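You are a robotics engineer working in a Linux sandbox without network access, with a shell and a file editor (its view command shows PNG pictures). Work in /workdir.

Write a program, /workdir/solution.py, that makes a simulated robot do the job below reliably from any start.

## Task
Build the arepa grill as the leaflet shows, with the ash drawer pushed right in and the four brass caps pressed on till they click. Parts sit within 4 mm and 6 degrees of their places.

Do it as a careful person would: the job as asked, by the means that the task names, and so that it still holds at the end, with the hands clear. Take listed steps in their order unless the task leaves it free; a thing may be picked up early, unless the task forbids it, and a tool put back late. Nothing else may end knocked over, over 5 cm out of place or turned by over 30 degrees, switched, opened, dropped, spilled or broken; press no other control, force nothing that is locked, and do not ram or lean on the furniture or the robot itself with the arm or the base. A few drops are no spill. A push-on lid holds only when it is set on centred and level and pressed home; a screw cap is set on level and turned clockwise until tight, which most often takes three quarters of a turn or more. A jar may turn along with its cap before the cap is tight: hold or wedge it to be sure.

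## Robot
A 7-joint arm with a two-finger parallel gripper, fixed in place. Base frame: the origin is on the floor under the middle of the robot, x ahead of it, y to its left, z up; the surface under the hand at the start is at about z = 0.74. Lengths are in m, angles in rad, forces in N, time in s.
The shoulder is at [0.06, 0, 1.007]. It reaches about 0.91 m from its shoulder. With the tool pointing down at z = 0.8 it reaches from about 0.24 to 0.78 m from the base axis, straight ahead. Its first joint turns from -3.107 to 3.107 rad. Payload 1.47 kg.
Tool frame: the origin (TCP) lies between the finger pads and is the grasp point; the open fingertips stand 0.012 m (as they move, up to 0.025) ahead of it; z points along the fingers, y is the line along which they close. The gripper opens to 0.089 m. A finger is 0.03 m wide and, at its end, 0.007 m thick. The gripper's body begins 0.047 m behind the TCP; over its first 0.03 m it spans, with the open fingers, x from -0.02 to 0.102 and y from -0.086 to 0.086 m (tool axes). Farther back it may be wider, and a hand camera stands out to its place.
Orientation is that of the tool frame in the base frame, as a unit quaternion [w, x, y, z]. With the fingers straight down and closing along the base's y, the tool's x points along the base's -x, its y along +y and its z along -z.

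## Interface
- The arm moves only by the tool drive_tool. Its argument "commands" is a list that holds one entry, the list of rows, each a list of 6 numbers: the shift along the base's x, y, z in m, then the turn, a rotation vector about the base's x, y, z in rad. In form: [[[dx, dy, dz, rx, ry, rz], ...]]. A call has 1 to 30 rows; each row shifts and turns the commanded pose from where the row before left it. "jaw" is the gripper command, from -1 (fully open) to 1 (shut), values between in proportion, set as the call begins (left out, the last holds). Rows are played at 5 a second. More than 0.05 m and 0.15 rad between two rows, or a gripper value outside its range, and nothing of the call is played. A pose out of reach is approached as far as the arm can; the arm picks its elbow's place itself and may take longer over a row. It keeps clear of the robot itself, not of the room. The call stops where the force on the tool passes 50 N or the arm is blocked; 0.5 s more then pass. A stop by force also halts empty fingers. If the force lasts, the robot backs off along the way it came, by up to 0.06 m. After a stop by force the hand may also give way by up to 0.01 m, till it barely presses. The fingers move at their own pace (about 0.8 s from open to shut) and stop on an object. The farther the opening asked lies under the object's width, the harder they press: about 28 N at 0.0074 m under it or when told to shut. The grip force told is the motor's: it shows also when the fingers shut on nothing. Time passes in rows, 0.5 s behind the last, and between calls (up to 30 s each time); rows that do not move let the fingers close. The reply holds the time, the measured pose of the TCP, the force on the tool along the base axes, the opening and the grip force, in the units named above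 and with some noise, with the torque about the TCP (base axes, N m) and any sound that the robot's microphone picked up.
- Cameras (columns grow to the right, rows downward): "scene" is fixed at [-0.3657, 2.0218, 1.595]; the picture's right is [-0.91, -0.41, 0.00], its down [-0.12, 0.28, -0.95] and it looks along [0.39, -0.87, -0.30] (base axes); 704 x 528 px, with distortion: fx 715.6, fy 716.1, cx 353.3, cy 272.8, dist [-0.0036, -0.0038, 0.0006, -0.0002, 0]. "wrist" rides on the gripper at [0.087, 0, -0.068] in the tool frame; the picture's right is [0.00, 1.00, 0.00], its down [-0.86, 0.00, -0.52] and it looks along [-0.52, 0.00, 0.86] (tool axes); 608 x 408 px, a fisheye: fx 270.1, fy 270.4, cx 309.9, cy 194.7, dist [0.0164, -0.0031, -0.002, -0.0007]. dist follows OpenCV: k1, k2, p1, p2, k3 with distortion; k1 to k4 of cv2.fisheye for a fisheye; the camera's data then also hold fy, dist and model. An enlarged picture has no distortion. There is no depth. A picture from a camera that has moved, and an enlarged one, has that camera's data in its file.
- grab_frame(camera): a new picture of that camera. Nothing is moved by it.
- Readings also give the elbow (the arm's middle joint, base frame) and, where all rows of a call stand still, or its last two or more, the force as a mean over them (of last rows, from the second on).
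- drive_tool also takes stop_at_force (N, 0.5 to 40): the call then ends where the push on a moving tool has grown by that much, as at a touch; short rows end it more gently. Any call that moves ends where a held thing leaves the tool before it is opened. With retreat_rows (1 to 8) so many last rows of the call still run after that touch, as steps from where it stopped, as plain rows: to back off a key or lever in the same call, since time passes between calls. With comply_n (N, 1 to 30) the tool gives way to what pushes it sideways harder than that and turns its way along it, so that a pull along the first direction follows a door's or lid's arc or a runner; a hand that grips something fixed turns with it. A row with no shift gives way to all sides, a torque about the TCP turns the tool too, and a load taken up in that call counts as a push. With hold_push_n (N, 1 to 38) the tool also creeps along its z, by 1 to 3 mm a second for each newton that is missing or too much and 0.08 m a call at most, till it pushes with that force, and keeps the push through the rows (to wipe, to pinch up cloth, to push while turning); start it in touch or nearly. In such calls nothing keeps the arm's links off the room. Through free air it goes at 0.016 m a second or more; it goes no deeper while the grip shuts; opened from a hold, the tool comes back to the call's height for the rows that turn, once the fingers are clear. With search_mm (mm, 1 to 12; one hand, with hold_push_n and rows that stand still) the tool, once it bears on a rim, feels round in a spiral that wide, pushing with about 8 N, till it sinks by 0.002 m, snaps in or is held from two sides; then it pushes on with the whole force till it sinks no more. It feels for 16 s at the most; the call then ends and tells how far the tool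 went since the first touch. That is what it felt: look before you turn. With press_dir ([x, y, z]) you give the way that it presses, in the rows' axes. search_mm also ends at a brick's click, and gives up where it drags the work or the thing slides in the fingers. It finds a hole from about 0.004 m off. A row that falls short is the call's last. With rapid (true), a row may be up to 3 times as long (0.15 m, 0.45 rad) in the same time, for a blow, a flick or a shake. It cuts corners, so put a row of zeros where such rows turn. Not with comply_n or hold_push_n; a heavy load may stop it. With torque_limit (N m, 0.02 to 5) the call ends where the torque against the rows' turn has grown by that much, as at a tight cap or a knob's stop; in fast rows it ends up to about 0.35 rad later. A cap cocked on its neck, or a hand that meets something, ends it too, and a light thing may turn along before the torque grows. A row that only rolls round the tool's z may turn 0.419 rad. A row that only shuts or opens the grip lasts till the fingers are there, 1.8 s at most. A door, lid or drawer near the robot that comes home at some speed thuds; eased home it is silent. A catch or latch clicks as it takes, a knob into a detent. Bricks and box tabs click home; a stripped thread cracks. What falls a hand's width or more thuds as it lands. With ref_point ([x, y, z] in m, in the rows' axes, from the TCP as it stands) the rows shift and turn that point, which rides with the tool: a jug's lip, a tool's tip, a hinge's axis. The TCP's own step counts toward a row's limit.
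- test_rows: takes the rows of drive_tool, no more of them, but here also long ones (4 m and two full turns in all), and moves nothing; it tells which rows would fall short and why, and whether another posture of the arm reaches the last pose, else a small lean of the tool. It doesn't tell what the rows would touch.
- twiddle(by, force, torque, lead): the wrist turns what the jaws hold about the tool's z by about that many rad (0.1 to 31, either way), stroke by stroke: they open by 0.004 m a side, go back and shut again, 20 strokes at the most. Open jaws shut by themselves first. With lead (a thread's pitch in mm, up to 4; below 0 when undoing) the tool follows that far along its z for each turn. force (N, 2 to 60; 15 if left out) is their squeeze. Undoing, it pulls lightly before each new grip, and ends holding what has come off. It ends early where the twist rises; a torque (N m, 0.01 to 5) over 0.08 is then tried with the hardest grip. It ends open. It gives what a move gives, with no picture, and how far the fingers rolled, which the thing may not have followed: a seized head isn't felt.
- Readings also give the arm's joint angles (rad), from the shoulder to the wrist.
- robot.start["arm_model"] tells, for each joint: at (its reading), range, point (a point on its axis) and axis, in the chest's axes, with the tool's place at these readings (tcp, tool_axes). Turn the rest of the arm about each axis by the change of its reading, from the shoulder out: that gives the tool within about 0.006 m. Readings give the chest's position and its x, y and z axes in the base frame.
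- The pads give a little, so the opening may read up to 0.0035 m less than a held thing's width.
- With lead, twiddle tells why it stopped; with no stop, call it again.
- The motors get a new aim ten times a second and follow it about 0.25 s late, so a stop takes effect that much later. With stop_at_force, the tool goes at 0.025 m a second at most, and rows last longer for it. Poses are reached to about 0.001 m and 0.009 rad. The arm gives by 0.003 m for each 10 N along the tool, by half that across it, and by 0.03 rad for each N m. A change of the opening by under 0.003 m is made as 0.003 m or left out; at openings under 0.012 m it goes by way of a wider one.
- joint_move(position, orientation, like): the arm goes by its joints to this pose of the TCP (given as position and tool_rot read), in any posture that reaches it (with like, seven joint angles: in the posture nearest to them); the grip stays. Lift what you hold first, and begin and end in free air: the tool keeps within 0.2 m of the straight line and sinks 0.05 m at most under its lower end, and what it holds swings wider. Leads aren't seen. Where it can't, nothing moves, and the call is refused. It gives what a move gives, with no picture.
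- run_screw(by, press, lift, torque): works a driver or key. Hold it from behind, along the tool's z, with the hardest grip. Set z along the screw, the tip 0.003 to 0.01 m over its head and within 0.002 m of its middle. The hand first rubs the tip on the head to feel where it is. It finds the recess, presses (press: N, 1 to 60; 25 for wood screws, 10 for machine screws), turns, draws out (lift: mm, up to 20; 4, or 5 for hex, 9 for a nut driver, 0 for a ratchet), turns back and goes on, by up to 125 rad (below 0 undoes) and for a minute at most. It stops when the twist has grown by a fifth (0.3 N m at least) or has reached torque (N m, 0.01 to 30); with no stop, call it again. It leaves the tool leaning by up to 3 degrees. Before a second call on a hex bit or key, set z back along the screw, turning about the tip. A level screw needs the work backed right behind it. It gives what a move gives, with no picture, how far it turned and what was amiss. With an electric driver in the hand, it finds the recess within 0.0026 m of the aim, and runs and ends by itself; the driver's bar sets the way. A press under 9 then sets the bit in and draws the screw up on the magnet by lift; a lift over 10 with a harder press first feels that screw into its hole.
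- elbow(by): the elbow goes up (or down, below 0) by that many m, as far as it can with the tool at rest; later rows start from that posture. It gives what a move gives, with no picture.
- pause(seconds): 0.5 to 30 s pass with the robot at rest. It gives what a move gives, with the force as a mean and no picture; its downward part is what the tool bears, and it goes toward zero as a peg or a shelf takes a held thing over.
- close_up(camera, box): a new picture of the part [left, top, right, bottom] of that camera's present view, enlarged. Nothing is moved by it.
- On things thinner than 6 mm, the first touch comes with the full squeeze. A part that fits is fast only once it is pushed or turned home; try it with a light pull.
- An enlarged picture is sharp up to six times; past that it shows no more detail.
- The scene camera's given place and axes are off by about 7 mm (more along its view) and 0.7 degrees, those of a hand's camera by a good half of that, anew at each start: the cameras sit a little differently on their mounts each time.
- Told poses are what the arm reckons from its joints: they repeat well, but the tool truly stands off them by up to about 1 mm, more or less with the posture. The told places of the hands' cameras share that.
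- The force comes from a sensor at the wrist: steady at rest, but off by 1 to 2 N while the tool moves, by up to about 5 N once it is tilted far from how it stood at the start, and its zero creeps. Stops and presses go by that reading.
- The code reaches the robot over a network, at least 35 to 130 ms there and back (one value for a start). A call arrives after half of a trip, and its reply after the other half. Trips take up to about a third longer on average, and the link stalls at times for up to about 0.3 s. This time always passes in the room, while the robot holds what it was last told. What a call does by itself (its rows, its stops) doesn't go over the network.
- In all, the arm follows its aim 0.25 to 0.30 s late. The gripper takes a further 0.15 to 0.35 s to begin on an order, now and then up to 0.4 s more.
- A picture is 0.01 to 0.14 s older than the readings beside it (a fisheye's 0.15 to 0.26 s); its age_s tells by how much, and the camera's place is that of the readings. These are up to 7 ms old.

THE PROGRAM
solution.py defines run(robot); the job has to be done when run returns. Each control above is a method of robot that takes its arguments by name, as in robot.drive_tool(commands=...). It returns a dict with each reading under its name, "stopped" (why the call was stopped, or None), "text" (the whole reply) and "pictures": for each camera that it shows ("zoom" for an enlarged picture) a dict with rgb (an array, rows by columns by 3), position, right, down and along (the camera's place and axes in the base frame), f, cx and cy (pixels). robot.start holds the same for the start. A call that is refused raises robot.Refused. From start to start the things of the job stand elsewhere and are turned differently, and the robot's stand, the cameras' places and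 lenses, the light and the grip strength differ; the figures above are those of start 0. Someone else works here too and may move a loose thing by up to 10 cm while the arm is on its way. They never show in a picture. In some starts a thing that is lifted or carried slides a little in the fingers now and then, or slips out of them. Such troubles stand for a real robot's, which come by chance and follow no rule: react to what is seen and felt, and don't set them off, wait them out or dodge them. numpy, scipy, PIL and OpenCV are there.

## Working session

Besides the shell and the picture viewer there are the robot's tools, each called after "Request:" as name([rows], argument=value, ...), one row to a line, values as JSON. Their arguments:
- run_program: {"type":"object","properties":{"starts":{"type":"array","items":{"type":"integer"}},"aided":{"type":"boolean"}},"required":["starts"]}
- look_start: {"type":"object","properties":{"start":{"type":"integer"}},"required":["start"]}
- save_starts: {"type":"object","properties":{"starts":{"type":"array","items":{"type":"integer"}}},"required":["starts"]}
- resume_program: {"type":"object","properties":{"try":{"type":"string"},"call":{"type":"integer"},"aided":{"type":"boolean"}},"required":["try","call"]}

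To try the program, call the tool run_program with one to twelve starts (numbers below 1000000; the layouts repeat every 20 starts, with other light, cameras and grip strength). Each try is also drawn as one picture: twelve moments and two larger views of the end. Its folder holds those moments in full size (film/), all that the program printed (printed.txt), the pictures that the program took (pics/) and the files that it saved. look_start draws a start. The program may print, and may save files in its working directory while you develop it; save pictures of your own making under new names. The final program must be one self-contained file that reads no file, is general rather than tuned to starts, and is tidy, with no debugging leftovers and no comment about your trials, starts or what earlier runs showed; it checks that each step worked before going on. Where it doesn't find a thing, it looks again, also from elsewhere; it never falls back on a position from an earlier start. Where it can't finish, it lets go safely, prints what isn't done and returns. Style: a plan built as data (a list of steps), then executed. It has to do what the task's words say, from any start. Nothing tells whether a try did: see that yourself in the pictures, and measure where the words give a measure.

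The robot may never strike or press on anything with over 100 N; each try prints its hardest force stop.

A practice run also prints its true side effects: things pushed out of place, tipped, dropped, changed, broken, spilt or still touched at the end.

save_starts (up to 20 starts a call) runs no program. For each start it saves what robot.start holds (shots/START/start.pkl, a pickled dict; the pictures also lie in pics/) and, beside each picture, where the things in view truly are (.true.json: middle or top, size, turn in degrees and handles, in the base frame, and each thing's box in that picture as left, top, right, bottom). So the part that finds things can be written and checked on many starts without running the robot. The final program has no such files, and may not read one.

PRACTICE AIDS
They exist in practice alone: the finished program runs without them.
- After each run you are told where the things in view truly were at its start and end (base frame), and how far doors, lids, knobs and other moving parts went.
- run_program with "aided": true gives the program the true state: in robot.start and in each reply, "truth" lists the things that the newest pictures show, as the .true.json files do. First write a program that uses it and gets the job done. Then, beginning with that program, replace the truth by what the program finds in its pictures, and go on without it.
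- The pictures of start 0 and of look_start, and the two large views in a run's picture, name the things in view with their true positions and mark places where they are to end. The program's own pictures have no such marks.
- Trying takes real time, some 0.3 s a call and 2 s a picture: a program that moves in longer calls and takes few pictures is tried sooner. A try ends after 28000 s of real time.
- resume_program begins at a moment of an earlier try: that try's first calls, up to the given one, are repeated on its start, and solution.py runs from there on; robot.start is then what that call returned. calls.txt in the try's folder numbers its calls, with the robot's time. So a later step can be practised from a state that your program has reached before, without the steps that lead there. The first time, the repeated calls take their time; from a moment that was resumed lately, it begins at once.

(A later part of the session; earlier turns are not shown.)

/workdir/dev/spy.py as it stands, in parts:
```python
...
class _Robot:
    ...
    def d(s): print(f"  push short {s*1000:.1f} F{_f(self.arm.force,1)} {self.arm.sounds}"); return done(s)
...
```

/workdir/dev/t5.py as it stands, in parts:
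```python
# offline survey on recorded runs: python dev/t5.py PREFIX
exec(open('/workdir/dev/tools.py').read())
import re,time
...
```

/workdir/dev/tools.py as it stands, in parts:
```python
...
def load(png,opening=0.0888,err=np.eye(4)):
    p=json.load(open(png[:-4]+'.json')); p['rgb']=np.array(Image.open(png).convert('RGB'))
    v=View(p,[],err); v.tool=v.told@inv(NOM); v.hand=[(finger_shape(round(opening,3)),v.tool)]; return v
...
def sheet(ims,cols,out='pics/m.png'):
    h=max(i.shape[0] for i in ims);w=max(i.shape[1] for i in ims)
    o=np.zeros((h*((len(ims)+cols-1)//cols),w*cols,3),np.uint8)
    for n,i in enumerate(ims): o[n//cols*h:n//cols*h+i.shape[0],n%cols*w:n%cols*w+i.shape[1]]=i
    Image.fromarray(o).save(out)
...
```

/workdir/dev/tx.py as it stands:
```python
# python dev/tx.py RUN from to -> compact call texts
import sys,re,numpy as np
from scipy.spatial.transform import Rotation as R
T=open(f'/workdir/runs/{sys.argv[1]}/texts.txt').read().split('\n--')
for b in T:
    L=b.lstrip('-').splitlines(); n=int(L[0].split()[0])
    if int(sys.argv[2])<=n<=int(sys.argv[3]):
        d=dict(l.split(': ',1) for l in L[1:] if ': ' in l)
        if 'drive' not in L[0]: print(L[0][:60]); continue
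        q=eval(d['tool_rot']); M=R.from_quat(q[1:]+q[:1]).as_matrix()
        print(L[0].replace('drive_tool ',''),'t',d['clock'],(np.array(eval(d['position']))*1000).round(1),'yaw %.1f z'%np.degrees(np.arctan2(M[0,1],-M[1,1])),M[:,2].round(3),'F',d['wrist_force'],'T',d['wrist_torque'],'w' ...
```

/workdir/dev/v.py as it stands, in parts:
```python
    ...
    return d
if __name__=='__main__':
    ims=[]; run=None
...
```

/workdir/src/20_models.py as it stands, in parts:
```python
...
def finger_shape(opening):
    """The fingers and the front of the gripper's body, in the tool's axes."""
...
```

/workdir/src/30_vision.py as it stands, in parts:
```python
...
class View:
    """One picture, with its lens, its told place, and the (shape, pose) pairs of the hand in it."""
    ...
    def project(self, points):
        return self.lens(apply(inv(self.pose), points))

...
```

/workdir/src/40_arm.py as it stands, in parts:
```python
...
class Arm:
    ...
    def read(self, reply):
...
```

```bash
cd /workdir && cat > dev/dp.py <<'E'
# python dev/dp.py RUN [idx...] -> views after a drop
exec(open('/workdir/dev/tools.py').read())
def dview(d):
    rgb=cv2.imdecode(d['rgb'],1) if d['rgb'].ndim<3 else d['rgb']
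    v=View(dict(rgb=rgb,f=d['focal'][0],fy=d['focal'][1],cx=d['centre'][0],cy=d['centre'][1],position=d['told'][:3,3],right=d['told'][:3,0],down=d['told'][:3,1],along=d['told'][:3,2]),[(finger_shape(round(d['opening'],3)),d['tool'])],np.eye(4))
    v.fisheye=d['fisheye']; v.pose=d['pose']; v.tool=d['tool']; return v
def drop(run):
    D=pickle.load(open(f'/workdir/runs/{run}/drop.pkl','rb')); D['V']=[dview(d) for d in D['views']]; return D
if __name__=='__main__':
    ims=[]
    for a in sys.argv[1:]:
        if '_' in a: D=drop(a); run=a; continue
        v=D['V'][int(a)]; im=(255*(v.rgb/255.)**0.75).astype(np.uint8).copy()
        u=v.project(np.r_[D['pose'][:2,3],.74][None])[0]; cv2.drawMarker(im,tuple(int(x) for x in u),(255,0,0),0,8)
        cv2.putText(im,f"{run} {a} {D['name']}",(5,15),0,.5,(255,255,0),1); ims.append(im)
    sheet(ims,min(3,len(ims)))
E
python dev/dp.py 015_start21 0 015_start25 0 015_start29 0 015_start34 0 014_start21 0 014_start25 0 014_start27 0 014_start33 0 014_start35 0; sed -n 60,80p dev/tools.py
```

```text
    p,s=_m6[n]; q=s['tool_rot']; T=shift(*s['position']); T[:3,:3]=Rotation.from_quat(q[1:]+q[:1]).as_matrix()
    return V(p,T,s['grip_width'],np.load('/workdir/dev/err6.npy') if err is None else err)
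import inspect
dd=lambda f:{k:float(v.default) for k,v in inspect.signature(f).parameters.items()}
def bp(v,u,P,axis,val):
    C=inv(P)@v.pose; r=C[:3,:3]@np.r_[(np.array(u)-v.centre)/v.focal,1]; e=C[:3,3]; return ((e+r*(val*MM-e[axis])/r[axis])/MM).round(1).tolist()
def state(run,call=None):
    fs=sorted(glob.glob(f'/workdir/runs/{run}/state_*.pkl')); f=fs[-1] if call is None else f'/workdir/runs/{run}/state_{call:04d}.pkl'
    d=pickle.load(open(f,'rb')); sc=Scene(d['height']); sc.to_edge=d['edge'].astype(float); sc.to_clutter=d['clutter'].astype(float)
    sc.things=[Thing(n,P) for n,P,c in d['things']]
    for t,(n,P,c) in zip(sc.things,d['things']):
        if isinstance(c,int): t.hand_over(sc.things[c])
    return sc
def plot(sc,masks=()):
    im=np.zeros(sc.to_edge.shape+(3,),np.uint8); im[sc.to_edge>0]=60; im[sc.to_clutter<0]=(200,200,0)
    for m,c in masks: im[m]=c
    im[sc.cover(sc.things)]+=np.array((90,50,0),np.uint8); return np.ascontiguousarray(im[0:340,30:650][::-1,::-1])
```

View /workdir/pics/m.png

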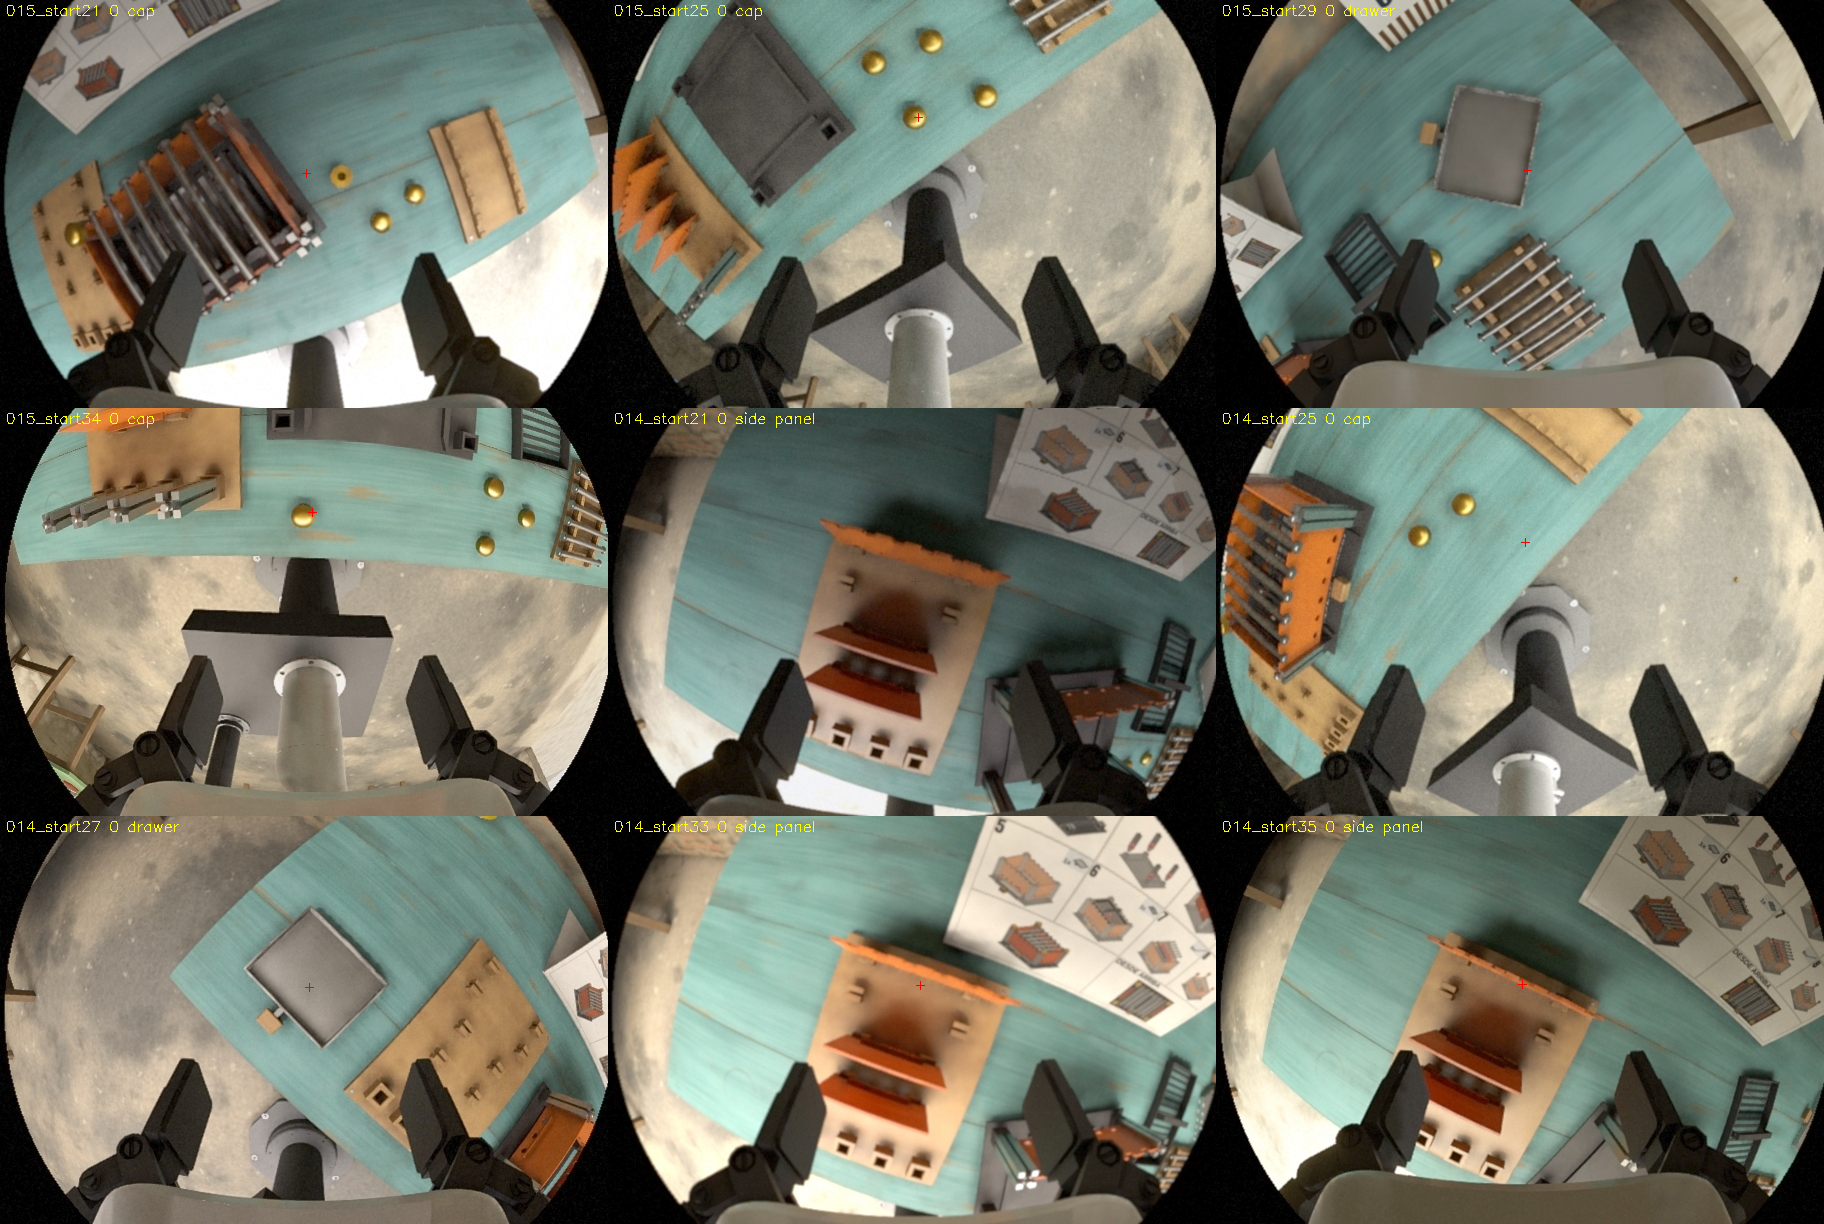

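```bash
cd /workdir && for s in 22 29 32 35 36 38; do echo "#### $s"; grep -B6 -A9 "not seen in its place" runs/015_start$s/printed.txt | cut -c1-170; done
```

```text
#### 22
  s67 c238 side panel sup 0.79/149 d[-0.4 -1.6 -0.0][-1.2 -0.0 0.0] vs truth [0.1 -0.8 -0.3] yaw -0.0 tilt 1
  s68 c247 side panel (held) sup 0.77>0.74>0.74/105 d[0.9 -0.6 -0.9][-0.2 0.4 -0.0] vs truth [0.7 -0.7 0.5] yaw 0.0 tilt 1 slid [0.3 -0.1 -0.4]
  s69 c247 base sup 0.83/492 d[0.2 -0.3 0.0][0.0 0.0 0.0] vs truth [0.8 -0.3 3.7] yaw 0.4 tilt 0
    c249 t471 at [633.4 -53.2 860.6] F[0.2 -0.1 -2.8] w2.8 touch  
  let go at [0.9 70.9 35.1] F[0.2 -0.1 -2.8] w2.8
  s70 c252 side panel sup 0.65>0.76/150 d[2.7 -1.7 4.9][-1.2 -1.5 -0.0] vs truth [-0.6 -2.2 4.6] yaw 0.4 tilt 0
side panel 1 of 2: the side panel is not seen in its place
== side panel 1 of 2 c252 t474 cpu40 real932 rss276
  take side panel [633.0 -56.8 778.6] cost 0.0 lean 0 w 3 stretch 0.513 roll 63
  s71 c254 side panel sup 0.80/141 d[1.2 1.8 -0.0][0.9 0.3 0.1] vs truth [0.9 -3.1 4.6] yaw 0.4 tilt 0
  s72 c260 side panel (held) sup 0.73>0.74>0.74/105 d[-0.6 -0.4 0.4][-0.0 -0.5 0.1] vs truth [1.5 -1.6 4.0] yaw -0.5 tilt 1 slid [-3.0 0.4 4.4]
  s73 c260 base sup 0.86/517 d[0.1 0.2 0.0][0.0 0.0 -0.0] vs truth [1.0 -0.2 3.7] yaw 0.4 tilt 0
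    c264 t497 at [633.9 -54.1 864.7] F[-0.5 0.3 -1.9] w2.8 touch  
  let go at [0.1 70.1 37.9] F[-0.5 0.3 -1.9] w2.8
  s74 c267 side panel sup 0.82/142 d[0.2 0.4 0.3][-0.0 -0.1 0.1] vs truth [1.1 -1.5 -0.0] yaw 0.4 tilt 0
== side panel 2 of 2 c267 t500 cpu41 real1004 rss276
#### 29
  s44 c166 end panel sup 0.86/181 d[3.4 1.0 1.6][1.2 -0.0 -0.0] vs truth [-0.6 4.1 1.4] yaw -0.1 tilt 1
  s45 c174 end panel (held) sup 0.81>0.84>0.82/103 d[-2.3 -0.5 0.4][-0.4 -0.2 0.0] vs truth [1.7 -0.5 5.1] yaw -0.1 tilt 0 slid [-4.3 -0.0 5.5]
  s46 c174 base sup 0.72/565 d[-0.5 -0.1 0.0][0.0 0.0 0.0] vs truth [-0.7 1.2 3.8] yaw -0.3 tilt 0
    c176 t339 at [622.5 116.0 866.2] F[1.6 -1.5 -1.3] w2.9 touch  
  let go at [-105.5 1.4 39.3] F[1.6 -1.5 -1.3] w2.9
  s47 c179 end panel sup 0.91/179 d[3.7 0.3 2.3][-0.1 -0.0 0.0] vs truth [3.6 -1.5 2.1] yaw -0.3 tilt 0
end panel 1 of 2: the end panel is not seen in its place
== end panel 1 of 2 c179 t342 cpu27 real730 rss280
  take end panel [622.6 116.4 776.1] cost 0.0 lean 0 w 3 stretch 0.509 roll 31
  s48 c181 end panel sup 0.95/171 d[-0.4 -0.2 1.1][-0.0 0.0 -0.0] vs truth [3.2 -1.5 3.2] yaw -0.3 tilt 0
  s49 c189 end panel (held) sup 0.82>0.86>0.86/105 d[-2.4 -0.5 -0.6][-0.3 -0.1 -0.0] vs truth [1.9 -0.5 2.9] yaw -0.3 tilt 1 slid [-4.4 -0.2 2.3]
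  s50 c189 base sup 0.73/566 d[-0.1 -0.1 0.0][0.0 0.0 0.0] vs truth [-0.7 1.4 3.8] yaw -0.3 tilt 0
    c193 t368 at [622.3 116.3 863.2] F[1.2 -0.6 -1.8] w2.9 touch  
  let go at [-105.4 0.9 37.3] F[1.2 -0.6 -1.8] w2.9
  s51 c196 end panel sup 0.92/180 d[-2.1 -0.1 2.2][-0.1 -0.7 -0.0] vs truth [-2.6 1.4 2.0] yaw -0.3 tilt 0
== end panel 2 of 2 c196 t371 cpu28 real806 rss280
#### 32
  s66 c245 grate sup 0.85/513 d[3.5 -1.8 1.1][0.0 0.0 -0.2] vs truth [-0.5 -0.5 0.2] yaw -0.5 tilt 0
  s67 c252 grate (held) sup 0.85>0.85>0.85/428 d[-0.6 -0.3 -0.8][0.0 -0.2 0.4] vs truth [-1.4 -0.4 0.2] yaw -0.5 tilt 0 slid [0.8 -0.5 -0.6]
  s68 c252 base sup 0.53>0.52/684 d[-1.7 -0.3 0.0][0.0 0.0 0.3] vs truth [-1.4 0.8 3.6] yaw -0.5 tilt 0
    c256 t509 at [581.9 -90.1 852.6] F[-0.5 -0.1 -2.1] w11.6 touch  
  let go at [1.0 0.7 66.8] F[-0.5 -0.1 -2.1] w11.6
  s69 c259 grate sup 0.80/505 d[-1.0 -0.9 4.3][0.0 0.0 0.1] vs truth [-1.3 -0.0 -0.6] yaw -0.4 tilt 0
grate 1 of 1: the grate is not seen in its place
== grate 1 of 1 c259 t512 cpu37 real1091 rss290
  take grate [581.7 -90.0 805.9] cost 0.0 lean 0 w 11 stretch 0.463 roll -21
  s70 c261 grate sup 0.80/492 d[0.1 -0.1 0.1][0.0 0.0 0.1] vs truth [-1.2 0.1 -0.5] yaw -0.3 tilt 0
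  s71 c266 grate (held) sup 0.86>0.86>0.86/436 d[0.1 0.2 -1.5][0.0 -0.1 0.3] vs truth [-0.9 -0.7 -0.1] yaw -0.7 tilt 0 slid [1.0 -0.4 -1.6]
  s72 c266 base sup 0.56>0.56/692 d[0.1 -0.0 0.0][0.0 0.0 0.0] vs truth [-1.4 0.7 3.6] yaw -0.5 tilt 0
    c268 t530 at [580.4 -90.0 851.8] F[-0.3 -0.3 -2.3] w11.6 touch  
  let go at [0.9 -0.2 66.7] F[-0.3 -0.3 -2.3] w11.6
  s73 c271 grate sup 0.58>0.57/512 d[-1.7 0.7 2.0][0.0 0.0 -0.0] vs truth [-0.7 -2.1 -2.9] yaw -0.5 tilt 0
== bar 1 of 6 c271 t534 cpu40 real1139 rss290
#### 35
  s86 c315 grate sup 0.83/493 d[-0.6 1.0 0.9][0.0 0.0 -0.1] vs truth [-0.4 1.1 0.7] yaw 0.2 tilt 0
  s87 c321 grate (held) sup 0.88>0.87>0.87/431 d[-0.5 0.1 0.4][0.1 0.0 -0.2] vs truth [-0.7 0.4 0.8] yaw 0.6 tilt 0 slid [0.4 0.2 1.2]
  s88 c321 base sup 0.59>0.59/687 d[0.1 0.9 0.0][0.0 0.0 -0.0] vs truth [0.6 0.8 4.3] yaw 0.6 tilt 0
    c325 t623 at [594.2 72.3 854.4] F[-1.7 -0.6 -2.7] w11.5 touch  
  let go at [-0.9 0.1 66.7] F[-1.7 -0.6 -2.7] w11.5
  s89 c328 grate sup 0.62>0.81/511 d[0.6 -0.0 4.2][0.0 0.0 -0.0] vs truth [-0.2 0.3 0.0] yaw 0.6 tilt 0
grate 1 of 1: the grate is not seen in its place
== grate 1 of 1 c328 t626 cpu42 real1317 rss277
  take grate [593.8 72.3 806.5] cost 0.0 lean 0 w 11 stretch 0.472 roll 29
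  s90 c330 grate sup 0.84/496 d[0.0 0.1 0.1][0.0 0.0 0.0] vs truth [-0.3 0.3 0.1] yaw 0.6 tilt 0
  s91 c336 grate (held) sup 0.88>0.88>0.88/431 d[-0.3 -0.0 0.3][-0.3 0.1 -0.1] vs truth [-0.7 1.1 0.3] yaw 0.6 tilt 0 slid [0.8 0.9 0.6]
  s92 c336 base sup 0.61>0.61/682 d[-0.2 -0.2 0.0][0.0 0.0 0.0] vs truth [0.4 1.0 4.3] yaw 0.6 tilt 0
    c338 t647 at [594.2 72.3 854.0] F[-1.1 -0.1 -3.3] w11.5 touch  
  let go at [-0.7 0.4 66.4] F[-1.1 -0.1 -3.3] w11.5
  s93 c341 grate sup 0.64>0.59/512 d[1.5 -0.4 2.4][0.0 0.0 0.0] vs truth [-0.7 2.2 -1.8] yaw 0.6 tilt 0
== bar 1 of 6 c341 t650 cpu45 real1378 rss277
#### 36
  s76 c283 side panel sup 0.81/151 d[0.0 -1.4 -0.4][-1.1 0.0 -0.0] vs truth [-0.0 0.1 -0.4] yaw -0.2 tilt 1
  s77 c292 side panel (held) sup 0.79>0.80>0.79/100 d[0.3 -0.7 -0.9][-0.3 -0.1 0.4] vs truth [0.7 0.1 0.4] yaw -0.4 tilt 1 slid [-0.1 0.1 -0.5]
  s78 c292 base sup 0.88/498 d[-0.1 -0.0 -0.0][0.0 0.0 0.0] vs truth [0.2 0.8 4.0] yaw -0.7 tilt 0
    c295 t553 at [523.9 9.1 860.4] F[-1.0 0.1 -1.9] w2.9 touch  
  let go at [0.5 70.2 34.6] F[-1.0 0.1 -1.9] w2.9
  s79 c298 side panel sup 0.66>0.81/154 d[4.3 -0.0 10.3][-0.0 -2.5 0.0] vs truth [1.6 -2.5 10.3] yaw -0.7 tilt 0
side panel 1 of 2: the side panel is not seen in its place
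== side panel 1 of 2 c298 t557 cpu44 real1057 rss269
  take side panel [526.8 5.8 784.3] cost 0.0 lean 0 w 3 stretch 0.398 roll 57
  s80 c300 side panel sup 0.79/141 d[-2.2 0.9 -0.4][0.3 0.1 0.1] vs truth [1.0 -0.4 9.7] yaw -0.6 tilt 0
  s81 c306 side panel (held) sup 0.67>0.72>0.71/86 d[-0.1 -0.2 0.4][0.1 -0.4 0.3] vs truth [-0.1 0.0 7.7] yaw 0.1 tilt 2 slid [-0.2 -0.4 8.1]
  s82 c306 base sup 0.86/490 d[0.2 -0.2 -0.0][0.0 0.0 0.0] vs truth [0.2 0.6 4.0] yaw -0.7 tilt 0
    c310 t581 at [524.5 9.7 869.1] F[-2.1 1.7 -2.6] w2.9 touch  
  let go at [0.4 70.6 42.0] F[-2.1 1.7 -2.6] w2.9
  s83 c313 side panel sup 0.83/145 d[1.3 0.6 0.3][-0.0 -0.0 0.0] vs truth [0.5 0.3 0.3] yaw -0.7 tilt 0
== side panel 2 of 2 c313 t585 cpu44 real1141 rss269
#### 38
  s119 c421 grate sup 0.90/512 d[-1.6 -0.0 0.8][0.0 0.0 -0.1] vs truth [0.2 0.9 1.8] yaw 1.0 tilt 0
  s120 c427 grate (held) sup 0.72>0.84>0.83/441 d[0.5 -0.1 3.8][0.1 -0.2 -0.5] vs truth [-0.1 0.2 1.7] yaw 0.6 tilt 0 slid [0.4 0.1 5.5]
  s121 c427 base sup 0.54>0.54/702 d[1.8 1.2 0.0][0.0 0.0 -0.4] vs truth [0.6 0.2 5.5] yaw 0.6 tilt 0
    c430 t784 at [593.2 -28.9 858.8] F[0.3 -0.3 -2.3] w11.9 touch  
  let go at [0.3 1.2 66.5] F[0.3 -0.3 -2.3] w11.9
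  s122 c433 grate sup 0.84/522 d[-0.9 -0.3 3.9][0.0 0.0 0.1] vs truth [0.2 0.4 0.9] yaw 0.7 tilt 0
grate 1 of 1: the grate is not seen in its place
== grate 1 of 1 c433 t788 cpu61 real1610 rss278
  take grate [593.2 -29.6 807.4] cost 0.0 lean 0 w 11 stretch 0.468 roll -25
  s123 c435 grate sup 0.81/502 d[0.3 -0.2 0.3][0.0 0.0 0.0] vs truth [0.3 0.7 1.2] yaw 0.7 tilt 0
  s124 c441 grate (held) sup 0.79>0.79>0.79/444 d[0.1 -0.3 -1.0][-0.3 -0.1 -0.6] vs truth [0.7 -0.1 2.1] yaw 0.9 tilt 0 slid [-0.6 -0.6 1.1]
  s125 c441 base sup 0.56>0.55/706 d[0.0 -0.3 0.0][0.0 0.0 0.0] vs truth [0.3 0.0 5.5] yaw 0.7 tilt 0
    c443 t808 at [593.7 -29.0 854.6] F[0.0 0.0 -2.4] w11.6 touch  
  let go at [0.3 1.3 67.1] F[0.0 0.0 -2.4] w11.6
  s126 c446 grate sup 0.61>0.60/496 d[-1.8 0.2 1.8][0.0 0.0 -0.2] vs truth [0.8 -0.7 -1.2] yaw 0.5 tilt 0
== bar 1 of 6 c446 t811 cpu64 real1674 rss278
```

```bash
cd /workdir && for s in 20 33; do echo "#### $s"; grep -A16 "== clearing" runs/015_start$s/printed.txt | cut -c1-170;  grep -A14 "== drawer 1" runs/015_start$s/printed.txt | cut -c1-170 | head -24; done; python dev/tx.py 015_start20 326 334 j; grep -A22 "^--331" runs/015_start20/texts.txt | cut -c1-250; python dev/tx.py 015_start33 398 402 j; python dev/dr.py 015 | cut -c1-200
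```

```text
#### 20
== clearing the drawer's lane c297 t544 cpu45 real1091 rss272
  s90 c300 base sup 0.67>0.67/1207 d[-0.1 0.3 0.0][0.0 0.0 -0.0] vs truth [1.6 0.8 4.5] yaw 0.6 tilt 0
  s91 c301 grate sup 0.86/379 d[0.4 -0.3 0.0][0.0 0.0 -0.0] vs truth [2.5 -0.2 0.0] yaw 0.3 tilt 0
  s92 c302 cap sup 0.96/67 d[0.5 -0.6 0.0][0.0 0.0 0.6]
  s93 c303 cap sup 0.96/68 d[0.4 0.1 0.0][0.0 0.0 0.3]
  s94 c304 cap sup 0.00>0.00/0 UNSEEN d[0.0 0.0 0.0][0.0 0.0 0.0]
  s95 c306 cap sup 0.86/78 d[0.1 -0.1 0.0][0.0 0.0 0.0]
== drawer 1 of 1 c306 t554 cpu46 real1110 rss272
  take drawer [725.4 -499.2 740.5] cost 2.1 lean 48 w 3 stretch 0.601 roll -61
  s96 c309 drawer sup 0.79/485 d[-0.4 -0.2 1.0][0.0 0.0 0.0] vs truth [1.1 0.4 2.0] yaw 0.2 tilt 0
    c315 t576 at [782.2 -382.0 773.3] F[-0.6 0.2 -0.2] w2.8 touch  
  let go at [376.5 233.2 1.0] F[-0.6 0.2 -0.2] w2.8
  s97 c320 drawer sup 0.84/508 d[0.1 -0.2 0.0][0.0 0.0 0.5] vs truth [0.8 0.9 1.0] yaw 0.6 tilt 0
  take drawer [709.8 -410.1 740.5] cost 0.6 lean 18 w 30 stretch 0.603 roll 121
  s98 c324 drawer sup 0.80/520 d[0.2 -0.3 0.2][0.0 0.0 0.0] vs truth [0.6 0.6 1.2] yaw 0.7 tilt 0
  s99 c330 drawer (held) sup 0.60>0.62>0.62/205 d[0.6 0.2 0.2][-0.1 -0.6 -0.2] vs truth [0.8 0.9 -0.1] yaw -0.0 tilt 0 slid [0.5 -0.6 -0.8]
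  s100 c330 base sup 0.68>0.68/453 d[0.2 -1.2 -0.0][0.0 0.0 0.1] vs truth [0.3 0.9 4.5] yaw 0.8 tilt 0
== drawer 1 of 1 c306 t554 cpu46 real1110 rss272
  take drawer [725.4 -499.2 740.5] cost 2.1 lean 48 w 3 stretch 0.601 roll -61
  s96 c309 drawer sup 0.79/485 d[-0.4 -0.2 1.0][0.0 0.0 0.0] vs truth [1.1 0.4 2.0] yaw 0.2 tilt 0
    c315 t576 at [782.2 -382.0 773.3] F[-0.6 0.2 -0.2] w2.8 touch  
  let go at [376.5 233.2 1.0] F[-0.6 0.2 -0.2] w2.8
  s97 c320 drawer sup 0.84/508 d[0.1 -0.2 0.0][0.0 0.0 0.5] vs truth [0.8 0.9 1.0] yaw 0.6 tilt 0
  take drawer [709.8 -410.1 740.5] cost 0.6 lean 18 w 30 stretch 0.603 roll 121
  s98 c324 drawer sup 0.80/520 d[0.2 -0.3 0.2][0.0 0.0 0.0] vs truth [0.6 0.6 1.2] yaw 0.7 tilt 0
  s99 c330 drawer (held) sup 0.60>0.62>0.62/205 d[0.6 0.2 0.2][-0.1 -0.6 -0.2] vs truth [0.8 0.9 -0.1] yaw -0.0 tilt 0 slid [0.5 -0.6 -0.8]
  s100 c330 base sup 0.68>0.68/453 d[0.2 -1.2 -0.0][0.0 0.0 0.1] vs truth [0.3 0.9 4.5] yaw 0.8 tilt 0
    c331 t611 at [331.4 82.8 904.8] F[-0.3 0.4 -2.2] w30.0 None  OUT OF REACH
    new keys {'out of reach, approached as far as the arm can': "row 8 (row 8: the arm would meet the robot's body; short by 0.024 m and 0.0 rad)"}
drawer 1 of 1: a pose is out of reach
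== drawer 1 of 1 c331 t611 cpu48 real1208 rss272
  s101 c333 drawer (held) sup 0.66>0.65>0.68/207 d[0.9 -0.6 -0.3][-0.4 -0.2 0.4] vs truth [-0.7 -0.0 0.2] yaw -0.2 tilt 0 slid [0.3 0.0 -0.6]
  s102 c333 base sup 0.64>0.65/444 d[0.1 -0.7 -0.0][0.0 0.0 -0.2] vs truth [-0.4 1.0 4.5] yaw 0.6 tilt 0
    c334 t617 at [331.3 83.0 904.8] F[-0.2 0.3 -2.3] w30.0 None  OUT OF REACH
drawer 1 of 1: a pose is out of reach
== drawer 1 of 1 c334 t617 cpu49 real1223 rss272
  s103 c336 drawer (held) sup 0.69>0.70>0.70/208 d[-0.3 0.6 0.5][0.2 0.0 0.2] vs truth [-0.4 0.3 -0.5] yaw 0.0 tilt 1 slid [-0.0 -0.2 -0.8]
  s104 c336 base sup 0.68>0.68/432 d[0.1 0.6 -0.0][0.0 0.0 -0.1] vs truth [0.2 0.7 4.5] yaw 0.5 tilt 0
    c337 t623 at [331.8 83.3 902.4] F[-0.2 0.3 -2.3] w30.0 None  OUT OF REACH
drawer 1 of 1: a pose is out of reach
== drawer 1 of 1 c337 t623 cpu50 real1238 rss272
#### 33
== clearing the drawer's lane c367 t689 cpu49 real1331 rss264
  s100 c370 base sup 0.68>0.68/1067 d[-0.1 0.1 0.0][0.0 0.0 -0.0] vs truth [-0.2 -0.9 4.1] yaw 0.4 tilt 0
  s101 c371 grate sup 0.86/373 d[-0.4 0.1 0.0][0.0 0.0 0.0] vs truth [1.5 -0.4 -0.4] yaw 0.4 tilt 0
  s102 c372 cap sup 0.98/62 d[-0.4 0.2 0.0][0.0 0.0 -0.0]
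  s103 c373 cap sup 0.95/62 d[-0.2 0.3 0.0][0.0 0.0 -0.1]
  s104 c374 cap sup 0.87/37 d[-0.2 0.3 0.0][0.0 0.0 0.1]
  s105 c375 cap sup 0.97/35 d[-0.3 0.3 0.0][0.0 0.0 -0.7]
== drawer 1 of 1 c375 t695 cpu51 real1347 rss264
  take drawer [777.0 -490.9 740.1] cost 3.8 lean 48 w 3 stretch 0.634 roll 32
  s106 c378 drawer sup 0.75/618 d[-0.5 -0.5 -0.2][0.0 0.0 0.1] vs truth [0.6 -1.0 0.4] yaw -0.0 tilt 0
    c384 t719 at [480.1 -569.5 772.1] F[-0.5 -0.1 -1.5] w3.2 touch  
  let go at [539.5 -220.9 0.5] F[-0.5 -0.1 -1.5] w3.2
  s107 c389 drawer sup 0.89/504 d[0.6 -0.3 0.0][0.0 0.0 0.3] vs truth [0.4 0.2 0.6] yaw 0.1 tilt 0
  take drawer [529.4 -609.8 740.1] cost 0.6 lean 18 w 30 stretch 0.572 roll -139
  s108 c393 drawer sup 0.67>0.67/510 d[-0.8 -0.7 0.1][0.0 0.0 0.1] vs truth [1.1 1.0 0.7] yaw 0.3 tilt 0
  s109 c399 drawer (held) sup 0.56>0.56>0.56/212 d[-1.6 0.1 0.2][0.5 0.6 0.3] vs truth [0.9 -0.0 -0.7] yaw -0.3 tilt 0 slid [-0.5 -0.3 0.0]
  s110 c399 base sup 0.63>0.63/450 d[-0.4 0.0 0.0][0.0 0.0 0.0] vs truth [-0.3 -0.6 4.1] yaw 0.4 tilt 0
== drawer 1 of 1 c375 t695 cpu51 real1347 rss264
  take drawer [777.0 -490.9 740.1] cost 3.8 lean 48 w 3 stretch 0.634 roll 32
  s106 c378 drawer sup 0.75/618 d[-0.5 -0.5 -0.2][0.0 0.0 0.1] vs truth [0.6 -1.0 0.4] yaw -0.0 tilt 0
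    c384 t719 at [480.1 -569.5 772.1] F[-0.5 -0.1 -1.5] w3.2 touch  
  let go at [539.5 -220.9 0.5] F[-0.5 -0.1 -1.5] w3.2
  s107 c389 drawer sup 0.89/504 d[0.6 -0.3 0.0][0.0 0.0 0.3] vs truth [0.4 0.2 0.6] yaw 0.1 tilt 0
  take drawer [529.4 -609.8 740.1] cost 0.6 lean 18 w 30 stretch 0.572 roll -139
  s108 c393 drawer sup 0.67>0.67/510 d[-0.8 -0.7 0.1][0.0 0.0 0.1] vs truth [1.1 1.0 0.7] yaw 0.3 tilt 0
  s109 c399 drawer (held) sup 0.56>0.56>0.56/212 d[-1.6 0.1 0.2][0.5 0.6 0.3] vs truth [0.9 -0.0 -0.7] yaw -0.3 tilt 0 slid [-0.5 -0.3 0.0]
  s110 c399 base sup 0.63>0.63/450 d[-0.4 0.0 0.0][0.0 0.0 0.0] vs truth [-0.3 -0.6 4.1] yaw 0.4 tilt 0
    c402 t772 at [331.7 -108.4 852.2] F[-0.1 -0.3 -3.3] w30.1 None  OUT OF REACH
    new keys {'out of reach, approached as far as the arm can': "row 8 (row 8: the arm would meet the robot's body; short by 0.026 m and 0.0 rad)"}
drawer 1 of 1: a pose is out of reach
== drawer 1 of 1 c402 t772 cpu55 real1480 rss264
  s111 c404 drawer (held) sup 0.61>0.62>0.62/212 d[0.2 0.3 -0.2][0.1 -0.3 -0.1] vs truth [0.4 0.1 -0.0] yaw 0.3 tilt 1 slid [-0.8 -0.2 0.2]
  s112 c404 base sup 0.65>0.65/457 d[-0.2 0.2 0.0][0.0 0.0 0.1] vs truth [-0.2 -0.3 4.1] yaw 0.5 tilt 0
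    c405 t779 at [329.2 -109.0 850.2] F[-0.2 -0.1 -3.5] w30.1 None  OUT OF REACH
drawer 1 of 1: a pose is out of reach
== drawer 1 of 1 c405 t779 cpu57 real1499 rss264
  s113 c407 drawer (held) sup 0.60>0.58>0.58/215 d[0.9 0.3 -0.4][0.2 0.1 -0.5] vs truth [-0.9 0.7 -0.1] yaw 0.8 tilt 0 slid [-0.8 -0.3 0.3]
  s114 c407 base sup 0.67>0.67/448 d[0.1 0.2 0.0][0.0 0.0 0.1] vs truth [0.0 -0.3 4.1] yaw 0.5 tilt 0
    c408 t787 at [331.8 -109.6 848.3] F[-0.1 -0.1 -3.3] w30.1 None  OUT OF REACH
drawer 1 of 1: a pose is out of reach
== drawer 1 of 1 c408 t787 cpu58 real1519 rss264
326 {'stop_at_force': 8} t 599.2 [ 633.1 -435.3  771.3] yaw -162.4 z [ 0.292  0.091 -0.952] F [-0.3, 0.1, -0.1] T [-0.01, -0.04, -0.03] w 0.05 0.0 J [-0.262, 1.22, -0.911, 1.077, 1.241, 1.187, 1.62]
327 {'jaw': 1.0} t 600.6 [ 633.2 -435.   771.6] yaw -162.4 z [ 0.292  0.091 -0.952] F [-0.1, 0.0, 0.1] T [-0.06, -0.05, 0.01] w 0.03 27.5 J [-0.262, 1.218, -0.911, 1.077, 1.241, 1.187, 1.62]
328 {'stop_at_force': 30} t 601.8 [ 633.6 -434.9  781.9] yaw -162.4 z [ 0.294  0.091 -0.951] F [-0.1, 0.3, -2.2] T [-0.09, 0.16, -0.03] w 0.03 27.7 J [-0.258, 1.201, -0.915, 1.08, 1.23, 1.197, 1.625]
329 {} t 607.7 [433.1  54.6 948.5] yaw 164.7 z [ 0.294 -0.081 -0.952] F [-0.1, 0.4, -2.2] T [-0.01, 0.16, -0.03] w 0.03 27.9 J [2.009, 1.267, -2.066, 2.553, 1.107, 1.283, 2.768]
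330 close_up {'camera': 'wrist', 'box': [124, 98, 486, 339]}
331 {} t 611.4 [331.4  82.8 904.8] yaw 164.2 z [ 0.293 -0.085 -0.952] F [-0.3, 0.4, -2.2] T [0.0, 0.13, -0.03] w 0.03 28.2 out of reach, approached as far as the arm can row 8 (row 8: the arm would meet the robot's body; J [2.14, 2.058, -2.119, 2.831, 1.323, 1.906, 2.801]
332 {} t 613.9 [432.9  55.  949.5] yaw 164.8 z [ 0.285 -0.078 -0.955] F [-0.5, 0.4, -2.3] T [-0.02, 0.1, -0.03] w 0.03 27.6 J [1.808, 1.588, -2.1, 2.519, 1.281, 1.62, 2.66]
333 close_up {'camera': 'wrist', 'box': [125, 98, 487, 340]}
334 {} t 617.3 [331.3  83.  904.8] yaw 164.7 z [ 0.286 -0.084 -0.955] F [-0.2, 0.3, -2.3] T [0.0, 0.13, -0.02] w 0.03 28.0 out of reach, approached as far as the arm can row 8 (row 8: the arm would meet the robot's body; J [2.129, 2.053, -2.124, 2.824, 1.318, 1.915, 2.786]
--331 drive_tool {}
clock: 611.4
position: [0.3314, 0.0828, 0.9048]
tool_rot: [0.153, 0.136, 0.979, -0.022]
wrist_force: [-0.3, 0.4, -2.2]
wrist_torque: [0.0, 0.13, -0.03]
grip_width: 0.03
finger_force: 28.2
joint angles: [2.14, 2.058, -2.119, 2.831, 1.323, 1.906, 2.801]
elbow: [-0.049, 0.2529, 0.894]
out of reach, approached as far as the arm can: row 8 (row 8: the arm would meet the robot's body; short by 0.024 m and 0.0 rad)
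joints allow a turn about the tool's z of: [0.175, 0.0]
chest position: [-0.0001, 0.0001, 1.0068]
chest axes: [[1.0, 0.0, 0.0], [0.0, 1.0, 0.0], [0.0, 0.0, 1.0]]
--332 drive_tool {}
clock: 613.9
position: [0.4329, 0.055, 0.9495]
tool_rot: [0.148, 0.131, 0.98, -0.02]
wrist_force: [-0.5, 0.4, -2.3]
mean force: [-0.09, 0.26, -2.32]
wrist_torque: [-0.02, 0.1, -0.03]
grip_width: 0.03
finger_force: 27.6
398 {} t 754.3 [431.4 -77.6 948.1] yaw -162.9 z [ 0.29   0.09  -0.953] F [-0.2, -0.3, -3.5] T [0.02, 0.1, 0.01] w 0.0301 27.9 J [-2.19, 1.061, 2.075, 2.559, -0.937, 1.087, -2.985]
399 close_up {'camera': 'wrist', 'box': [120, 94, 507, 347]}
400 {} t 763.1 [383.7 -92.  948.6] yaw 26.3 z [-0.282 -0.145 -0.948] F [0.0, 0.2, -3.3] T [0.03, -0.15, 0.01] w 0.0301 28.1 J [-2.539, 0.286, 2.445, 2.293, -0.347, 1.374, -0.386]
401 {} t 769.8 [ 336.1 -107.2  947.8] yaw -147.9 z [ 0.267  0.179 -0.947] F [0.1, -0.3, -3.6] T [-0.02, 0.13, 0.01] w 0.0301 27.9 J [-2.854, 1.019, 2.363, 2.759, -0.464, 1.04, 2.517]
402 {} t 772.0 [ 331.7 -108.4  852.2] yaw -162.3 z [ 0.307  0.107 -0.946] F [-0.1, -0.3, -3.3] T [0.0, 0.12, 0.01] w 0.0301 28.0 out of reach, approached as far as the arm can row 8 (row 8: the arm would meet the robot's body; J [-2.998, 0.784, 2.262, 2.993, -0.578, 0.579, 2.677]
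015_start20 +1 rail- turn 95 go(-48,43) z771.1 T-0.5 w71 | z771.5 T-1.2 w70 | z772.2 T-0.1 w68 [-0.1 -8.4 2.0]
015_start20 +1 stop turn 54 go(-9,35) z771.2 T-0.0 w70 | z771.5 T-1.8 w73 | z772.9 T0.0 w70 [8.4 -0.0 1.2]
015_start20 +1  turn 20 go(-4,10)  FAIL
015_start20 -1 stop turn 29 go(-3,-20) z771.5 T0.0 w70 | z773.7 T1.3 w72 | z773.3 T1.0 w74 [0.2 -0.2 2.6]
015_start20 -1 stop turn 10 go(-9,-6) z772.1 T0.0 w70 | z772.2 T1.4 w69 | z772.2 T1.4 w69 [2.3 -0.3 1.1]
015_start21 -1 stop turn 175 go(14,38) z770.8 T0.0 w70 | z773.0 T1.3 w72 | z772.5 T1.3 w72 [-9.9 -0.0 1.3]
015_start21 -1 rail+ turn 160 go(8,21) z770.6 T0.4 w70 | z771.1 T1.4 w72 | z769.6 T1.1 w74 [0.3 -10.6 0.9]
015_start21 -1 rail+ turn 140 go(0,11) z770.2 T0.4 w70 | z770.5 T1.9 w72 | z770.1 T1.4 w71 [-0.2 -1.6 -0.4]
015_start21 -1 rail+ turn 99 go(-18,20) z770.6 T-0.0 w70 | z770.4 T0.0 w70 FAIL
015_start21 -1 rail+ turn 100 go(-51,20) z770.8 T0.5 w70 | z770.1 T-0.0 w80 [-0.3 -1.3 -0.4]
015_start21 -1 rail+ turn 85 go(-55,6) z770.4 T0.3 w70 | z770.2 T1.6 w71 | z772.0 T0.7 w69 [-0.3 4.6 -0.9]
015_start21 -1 rail+ turn 65 go(-48,-13) z770.2 T0.3 w70 | z768.7 T1.4 w75 | z770.4 T0.2 w70 [-0.6 6.0 -0.7]
015_start21 -1 rail+ turn 44 go(-27,-23) z770.1 T0.2 w70 | z770.7 T1.3 w69 | z770.7 T1.4 w69 | z770.9 T1.1 w69 [-0.2 13.7 -1.3]
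015_start22 -1 rail+ turn 165 go(15,30) z771.1 T0.3 w71 | z771.3 T1.5 w72 | z771.0 T1.2 w74 | z771.8 T-0.0 w70 [-0.9 -10.0 -3.7]
015_start22 -1 rail+ turn 115 go(3,11) z770.6 T0.3 w70 | z770.4 T0.1 w80 [1.1 -6.9 1.5]
015_start22 -1 rail- turn 104 go(12,11) z770.6 T0.4 w70 | z771.5 T1.7 w73 | z770.8 T0.5 w70 [0.2 -4.5 -0.6]
015_start22 -1 rail- turn 75 go(5,15) z770.7 T0.2 w70 | z771.7 T1.6 w70 | z770.9 T0.3 w71 [-0.2 -3.1 -0.4]
015_start22 -1 rail+ turn 34 go(4,10) z771.1 T0.3 w71 | z771.9 T1.4 w71 | z770.5 T1.1 w72 [0.0 3.3 -0.0]
015_start27 +1 stop turn 59 go(40,-30) z770.6 T-0.0 w70 | z771.5 T-1.4 w72 | z771.8 T-0.2 w67 [-3.7 0.0 -0.5]
015_start27 +1 stop turn 40 go(22,-27) z771.1 T0.0 w70 | z772.5 T-1.6 w69 | z773.9 T-1.2 w65 [-7.0 0.0 0.2]
015_start27 +1 stop turn 25 go(16,-21) z771.6 T0.0 w70 | z772.5 T-1.4 w71 | z773.7 T-1.5 w71 [-8.2 -0.2 -1.7]
015_start29 -1 rail+ turn 125 go(-57,19) z771.2 T0.3 w70 | z771.6 T1.2 w68 | z771.4 T1.5 w69 | z771.2 T1.4 w69 | z771.0 T1.1 w69 | z771.2 T1.5 w69 | z771.6 T1.5 w69 [-0.1 7.6 -1.1]
015_start32 +1 stop turn 60 go(-36,35) z770.7 T-0.0 w70 | z771.0 T-1.4 w70 | z770.8 T-1.0 w68 | z771.3 T-1.2 w68 | z770.4 T-0.4 w72 [14.8 -2.6 -2.6]
015_start33 +1 rail- turn 120 go(44,10) z770.5 T-0.4 w71 | z772.4 T-1.4 w72 | z771.5 T-0.3 w66 [-0.4 7.1 2.3]
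015_start33 +1 rail- turn 105 go(79,-15) z770.5 T-0.3 w71 | z771.7 T-1.4 w72 | z771.9 T-1.1 w69 [0.2 6.3 1.2]
015_start33 +1 rail- turn 80 go(61,-34) z771.0 T-0.3 w70 | z772.1 T-1.3 w74 | z772.3 T-1.0 w73 [0.4 6.2 -0.4]
015_start33 +1 stop turn 49 go(25,-43) z770.5 T0.0 w70 | z772.5 T-1.2 w72 | z773.2 T-0.6 w66 [-4.1 -0.3 0.6]
015_start33 +1 stop turn 25 go(2,-20) z771.6 T0.0 w70 | z771.1 T-0.1 w80 [-1.6 0.0 -2.9]
015_start33 +1 stop turn 15 go(4,-15) z770.4 T-0.0 w70 | z771.2 T-1.3 w69 | z771.4 T-1.1 w68 [-0.1 -0.3 -0.4]
015_start35 +1 rail+ turn 60 go(40,-4) z771.3 T-0.3 w71 | z773.4 T-1.7 w70 | z772.6 T-0.2 w66 [0.9 -6.4 2.5]
015_start35 +1 rail- turn 45 go(35,-28) z771.3 T-0.3 w70 | z772.8 T-1.4 w72 | z771.5 T-1.2 w70 [-0.2 12.5 1.4]
015_start36 -1 rail+ turn 59 go(-39,-52) z770.6 T0.4 w70 | z771.0 T1.2 w70 | z772.2 T0.8 w72 [-0.3 9.3 0.0]
015_start36 -1 rail+ turn 45 go(-16,-49) z770.3 T0.2 w71 | z771.7 T1.6 w73 | z773.7 T0.9 w68 [-0.2 12.6 -1.3]
015_start36 +1 stop turn 10 go(3,-4) z770.8 T0.0 w70 | z771.5 T-1.1 w72 | z771.4 T-0.8 w72 [-2.2 0.4 -2.2]
015_start36 -1 rail+ turn 20 go(-5,-28) z771.1 T0.6 w70 | z771.3 T1.2 w69 | z771.5 T0.7 w69 [-0.3 14.4 -1.3]
015_start38 -1 stop turn 175 go(18,26) z772.0 T0.1 w70 | z771.8 T1.1 w71 | z772.4 T1.4 w70 | z772.7 T0.2 w68 | z771.8 T1.5 w71 | z772.0 T0.0 w71 [-15.2 1.4 10.0]
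015_start38 -1 rail+ turn 85 go(-86,7) z772.0 T0.1 w70 | z773.2 T1.5 w72 | z773.3 T0.4 w65 [-0.5 0.7 -1.9]
015_start38 -1 rail+ turn 65 go(-64,-14) z772.4 T0.1 w70 | z773.0 T1.5 w73 | z774.2 T0.3 w61 [-0.3 9.3 -5.0]
015_start38 -1 rail+ turn 45 go(-36,-28) z772.1 T0.1 w70 | z774.0 T1.5 w71 | z772.7 T1.5 w71 [-0.5 11.1 0.1]
015_start38 -1 rail+ turn 25 go(-10,-25) z772.2 T0.1 w70 | z773.6 T1.4 w75 | z772.2 T0.2 w70 [-0.4 14.4 -0.8]
```

```bash
cd /workdir && ls runs/015_start27 | grep -v pkl; cat shots/0/pics/*wrist*.true.json 2>/dev/null | head -c 1500; ls shots/0/ shots/0/pics; python - <<'E'
from PIL import Image
im=Image.open('/workdir/runs/015_start27/film.png'); print(im.size)
E
for s in 21 22 27 32 35 36 38; do grep -A40 "== drawer 1" runs/015_start$s/printed.txt | grep -m2 touch | cut -c1-100|tail -1; done
```

```text
calls.txt
film
film.png
pics
printed.txt
solution.py
texts.txt
{"time_s": 0.0, "things": [{"name": "grill base", "centre": [0.522, 0.043, 0.757], "size": [0.25, 0.18, 0.034], "yaw": -161.0, "tilt": 0, "foot_top_z": [0.74, 0.774], "box": [90, 87, 224, 242]}, {"name": "grooved corner post", "centre": [0.435, 0.39, 0.813], "size": [0.022, 0.022, 0.123], "yaw": -90.0, "tilt": 0, "foot_top_z": [0.752, 0.875], "box": [337, 119, 365, 158]}, {"name": "grooved corner post", "centre": [0.435, 0.336, 0.813], "size": [0.022, 0.022, 0.123], "yaw": -90.0, "tilt": 0, "foot_top_z": [0.752, 0.875], "box": [298, 118, 318, 158]}, {"name": "grooved corner post", "centre": [0.435, 0.282, 0.813], "size": [0.022, 0.022, 0.123], "yaw": -90.0, "tilt": 0, "foot_top_z": [0.752, 0.875], "box": [251, 119, 280, 158]}, {"name": "grooved corner post", "centre": [0.435, 0.228, 0.813], "size": [0.022, 0.022, 0.123], "yaw": -90.0, "tilt": 0, "foot_top_z": [0.752, 0.875], "box": [206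, 120, 245, 159]}, {"name": "notched side panel", "centre": [0.689, 0.315, 0.797], "size": [0.199, 0.003, 0.094], "yaw": -90.0, "tilt": 1, "foot_top_z": [0.75, 0.844], "box": [240, 258, 355, 283]}, {"name": "ledged end panel", "centre": [0.584, 0.315, 0.797], "size": [0.129, 0.019, 0.094], "yaw": -90.0, "tilt": 1, "foot_top_z": [0.75, 0.844], "box": [252, 209, 338, 238]}, {"name": "notched side panel", "centre": [0.639, 0.315, 0.797], "size": [0.199, 0.003, 0.094], "yaw": -90.0, "tilt": 1, "foot_top_z": [0.75, 0.844], "box": [235, 227, 358, 263]}, {"name": "ledged end panel", "centre": [0.531, shots/0/:
pics
start.pkl

shots/0/pics:
000_scene.json
000_scene.png
000_scene.true.json
000_wrist.json
000_wrist.png
000_wrist.true.json
(1280, 1000)
    c370 t707 at [478.4 -102.8 779.5] F[-2.0 -1.1 0.6] w0.0 touch  
    c359 t702 at [570.7 -80.0 852.3] F[0.4 0.3 -2.9] w11.6 touch  
    c314 t589 at [456.8 -125.7 779.8] F[-1.1 -1.3 0.0] w0.0 touch  
    c239 t474 at [466.5 -114.2 779.6] F[-0.6 -0.1 0.0] w0.0 touch  
    c308 t584 at [484.8 115.2 780.0] F[-2.4 -0.2 0.3] w0.0 touch  
    c403 t785 at [372.8 -101.2 780.5] F[-1.4 -0.7 0.1] w0.0 touch  
    c415 t750 at [483.5 -71.1 781.8] F[-0.3 0.0 0.5] w0.0 touch  
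```

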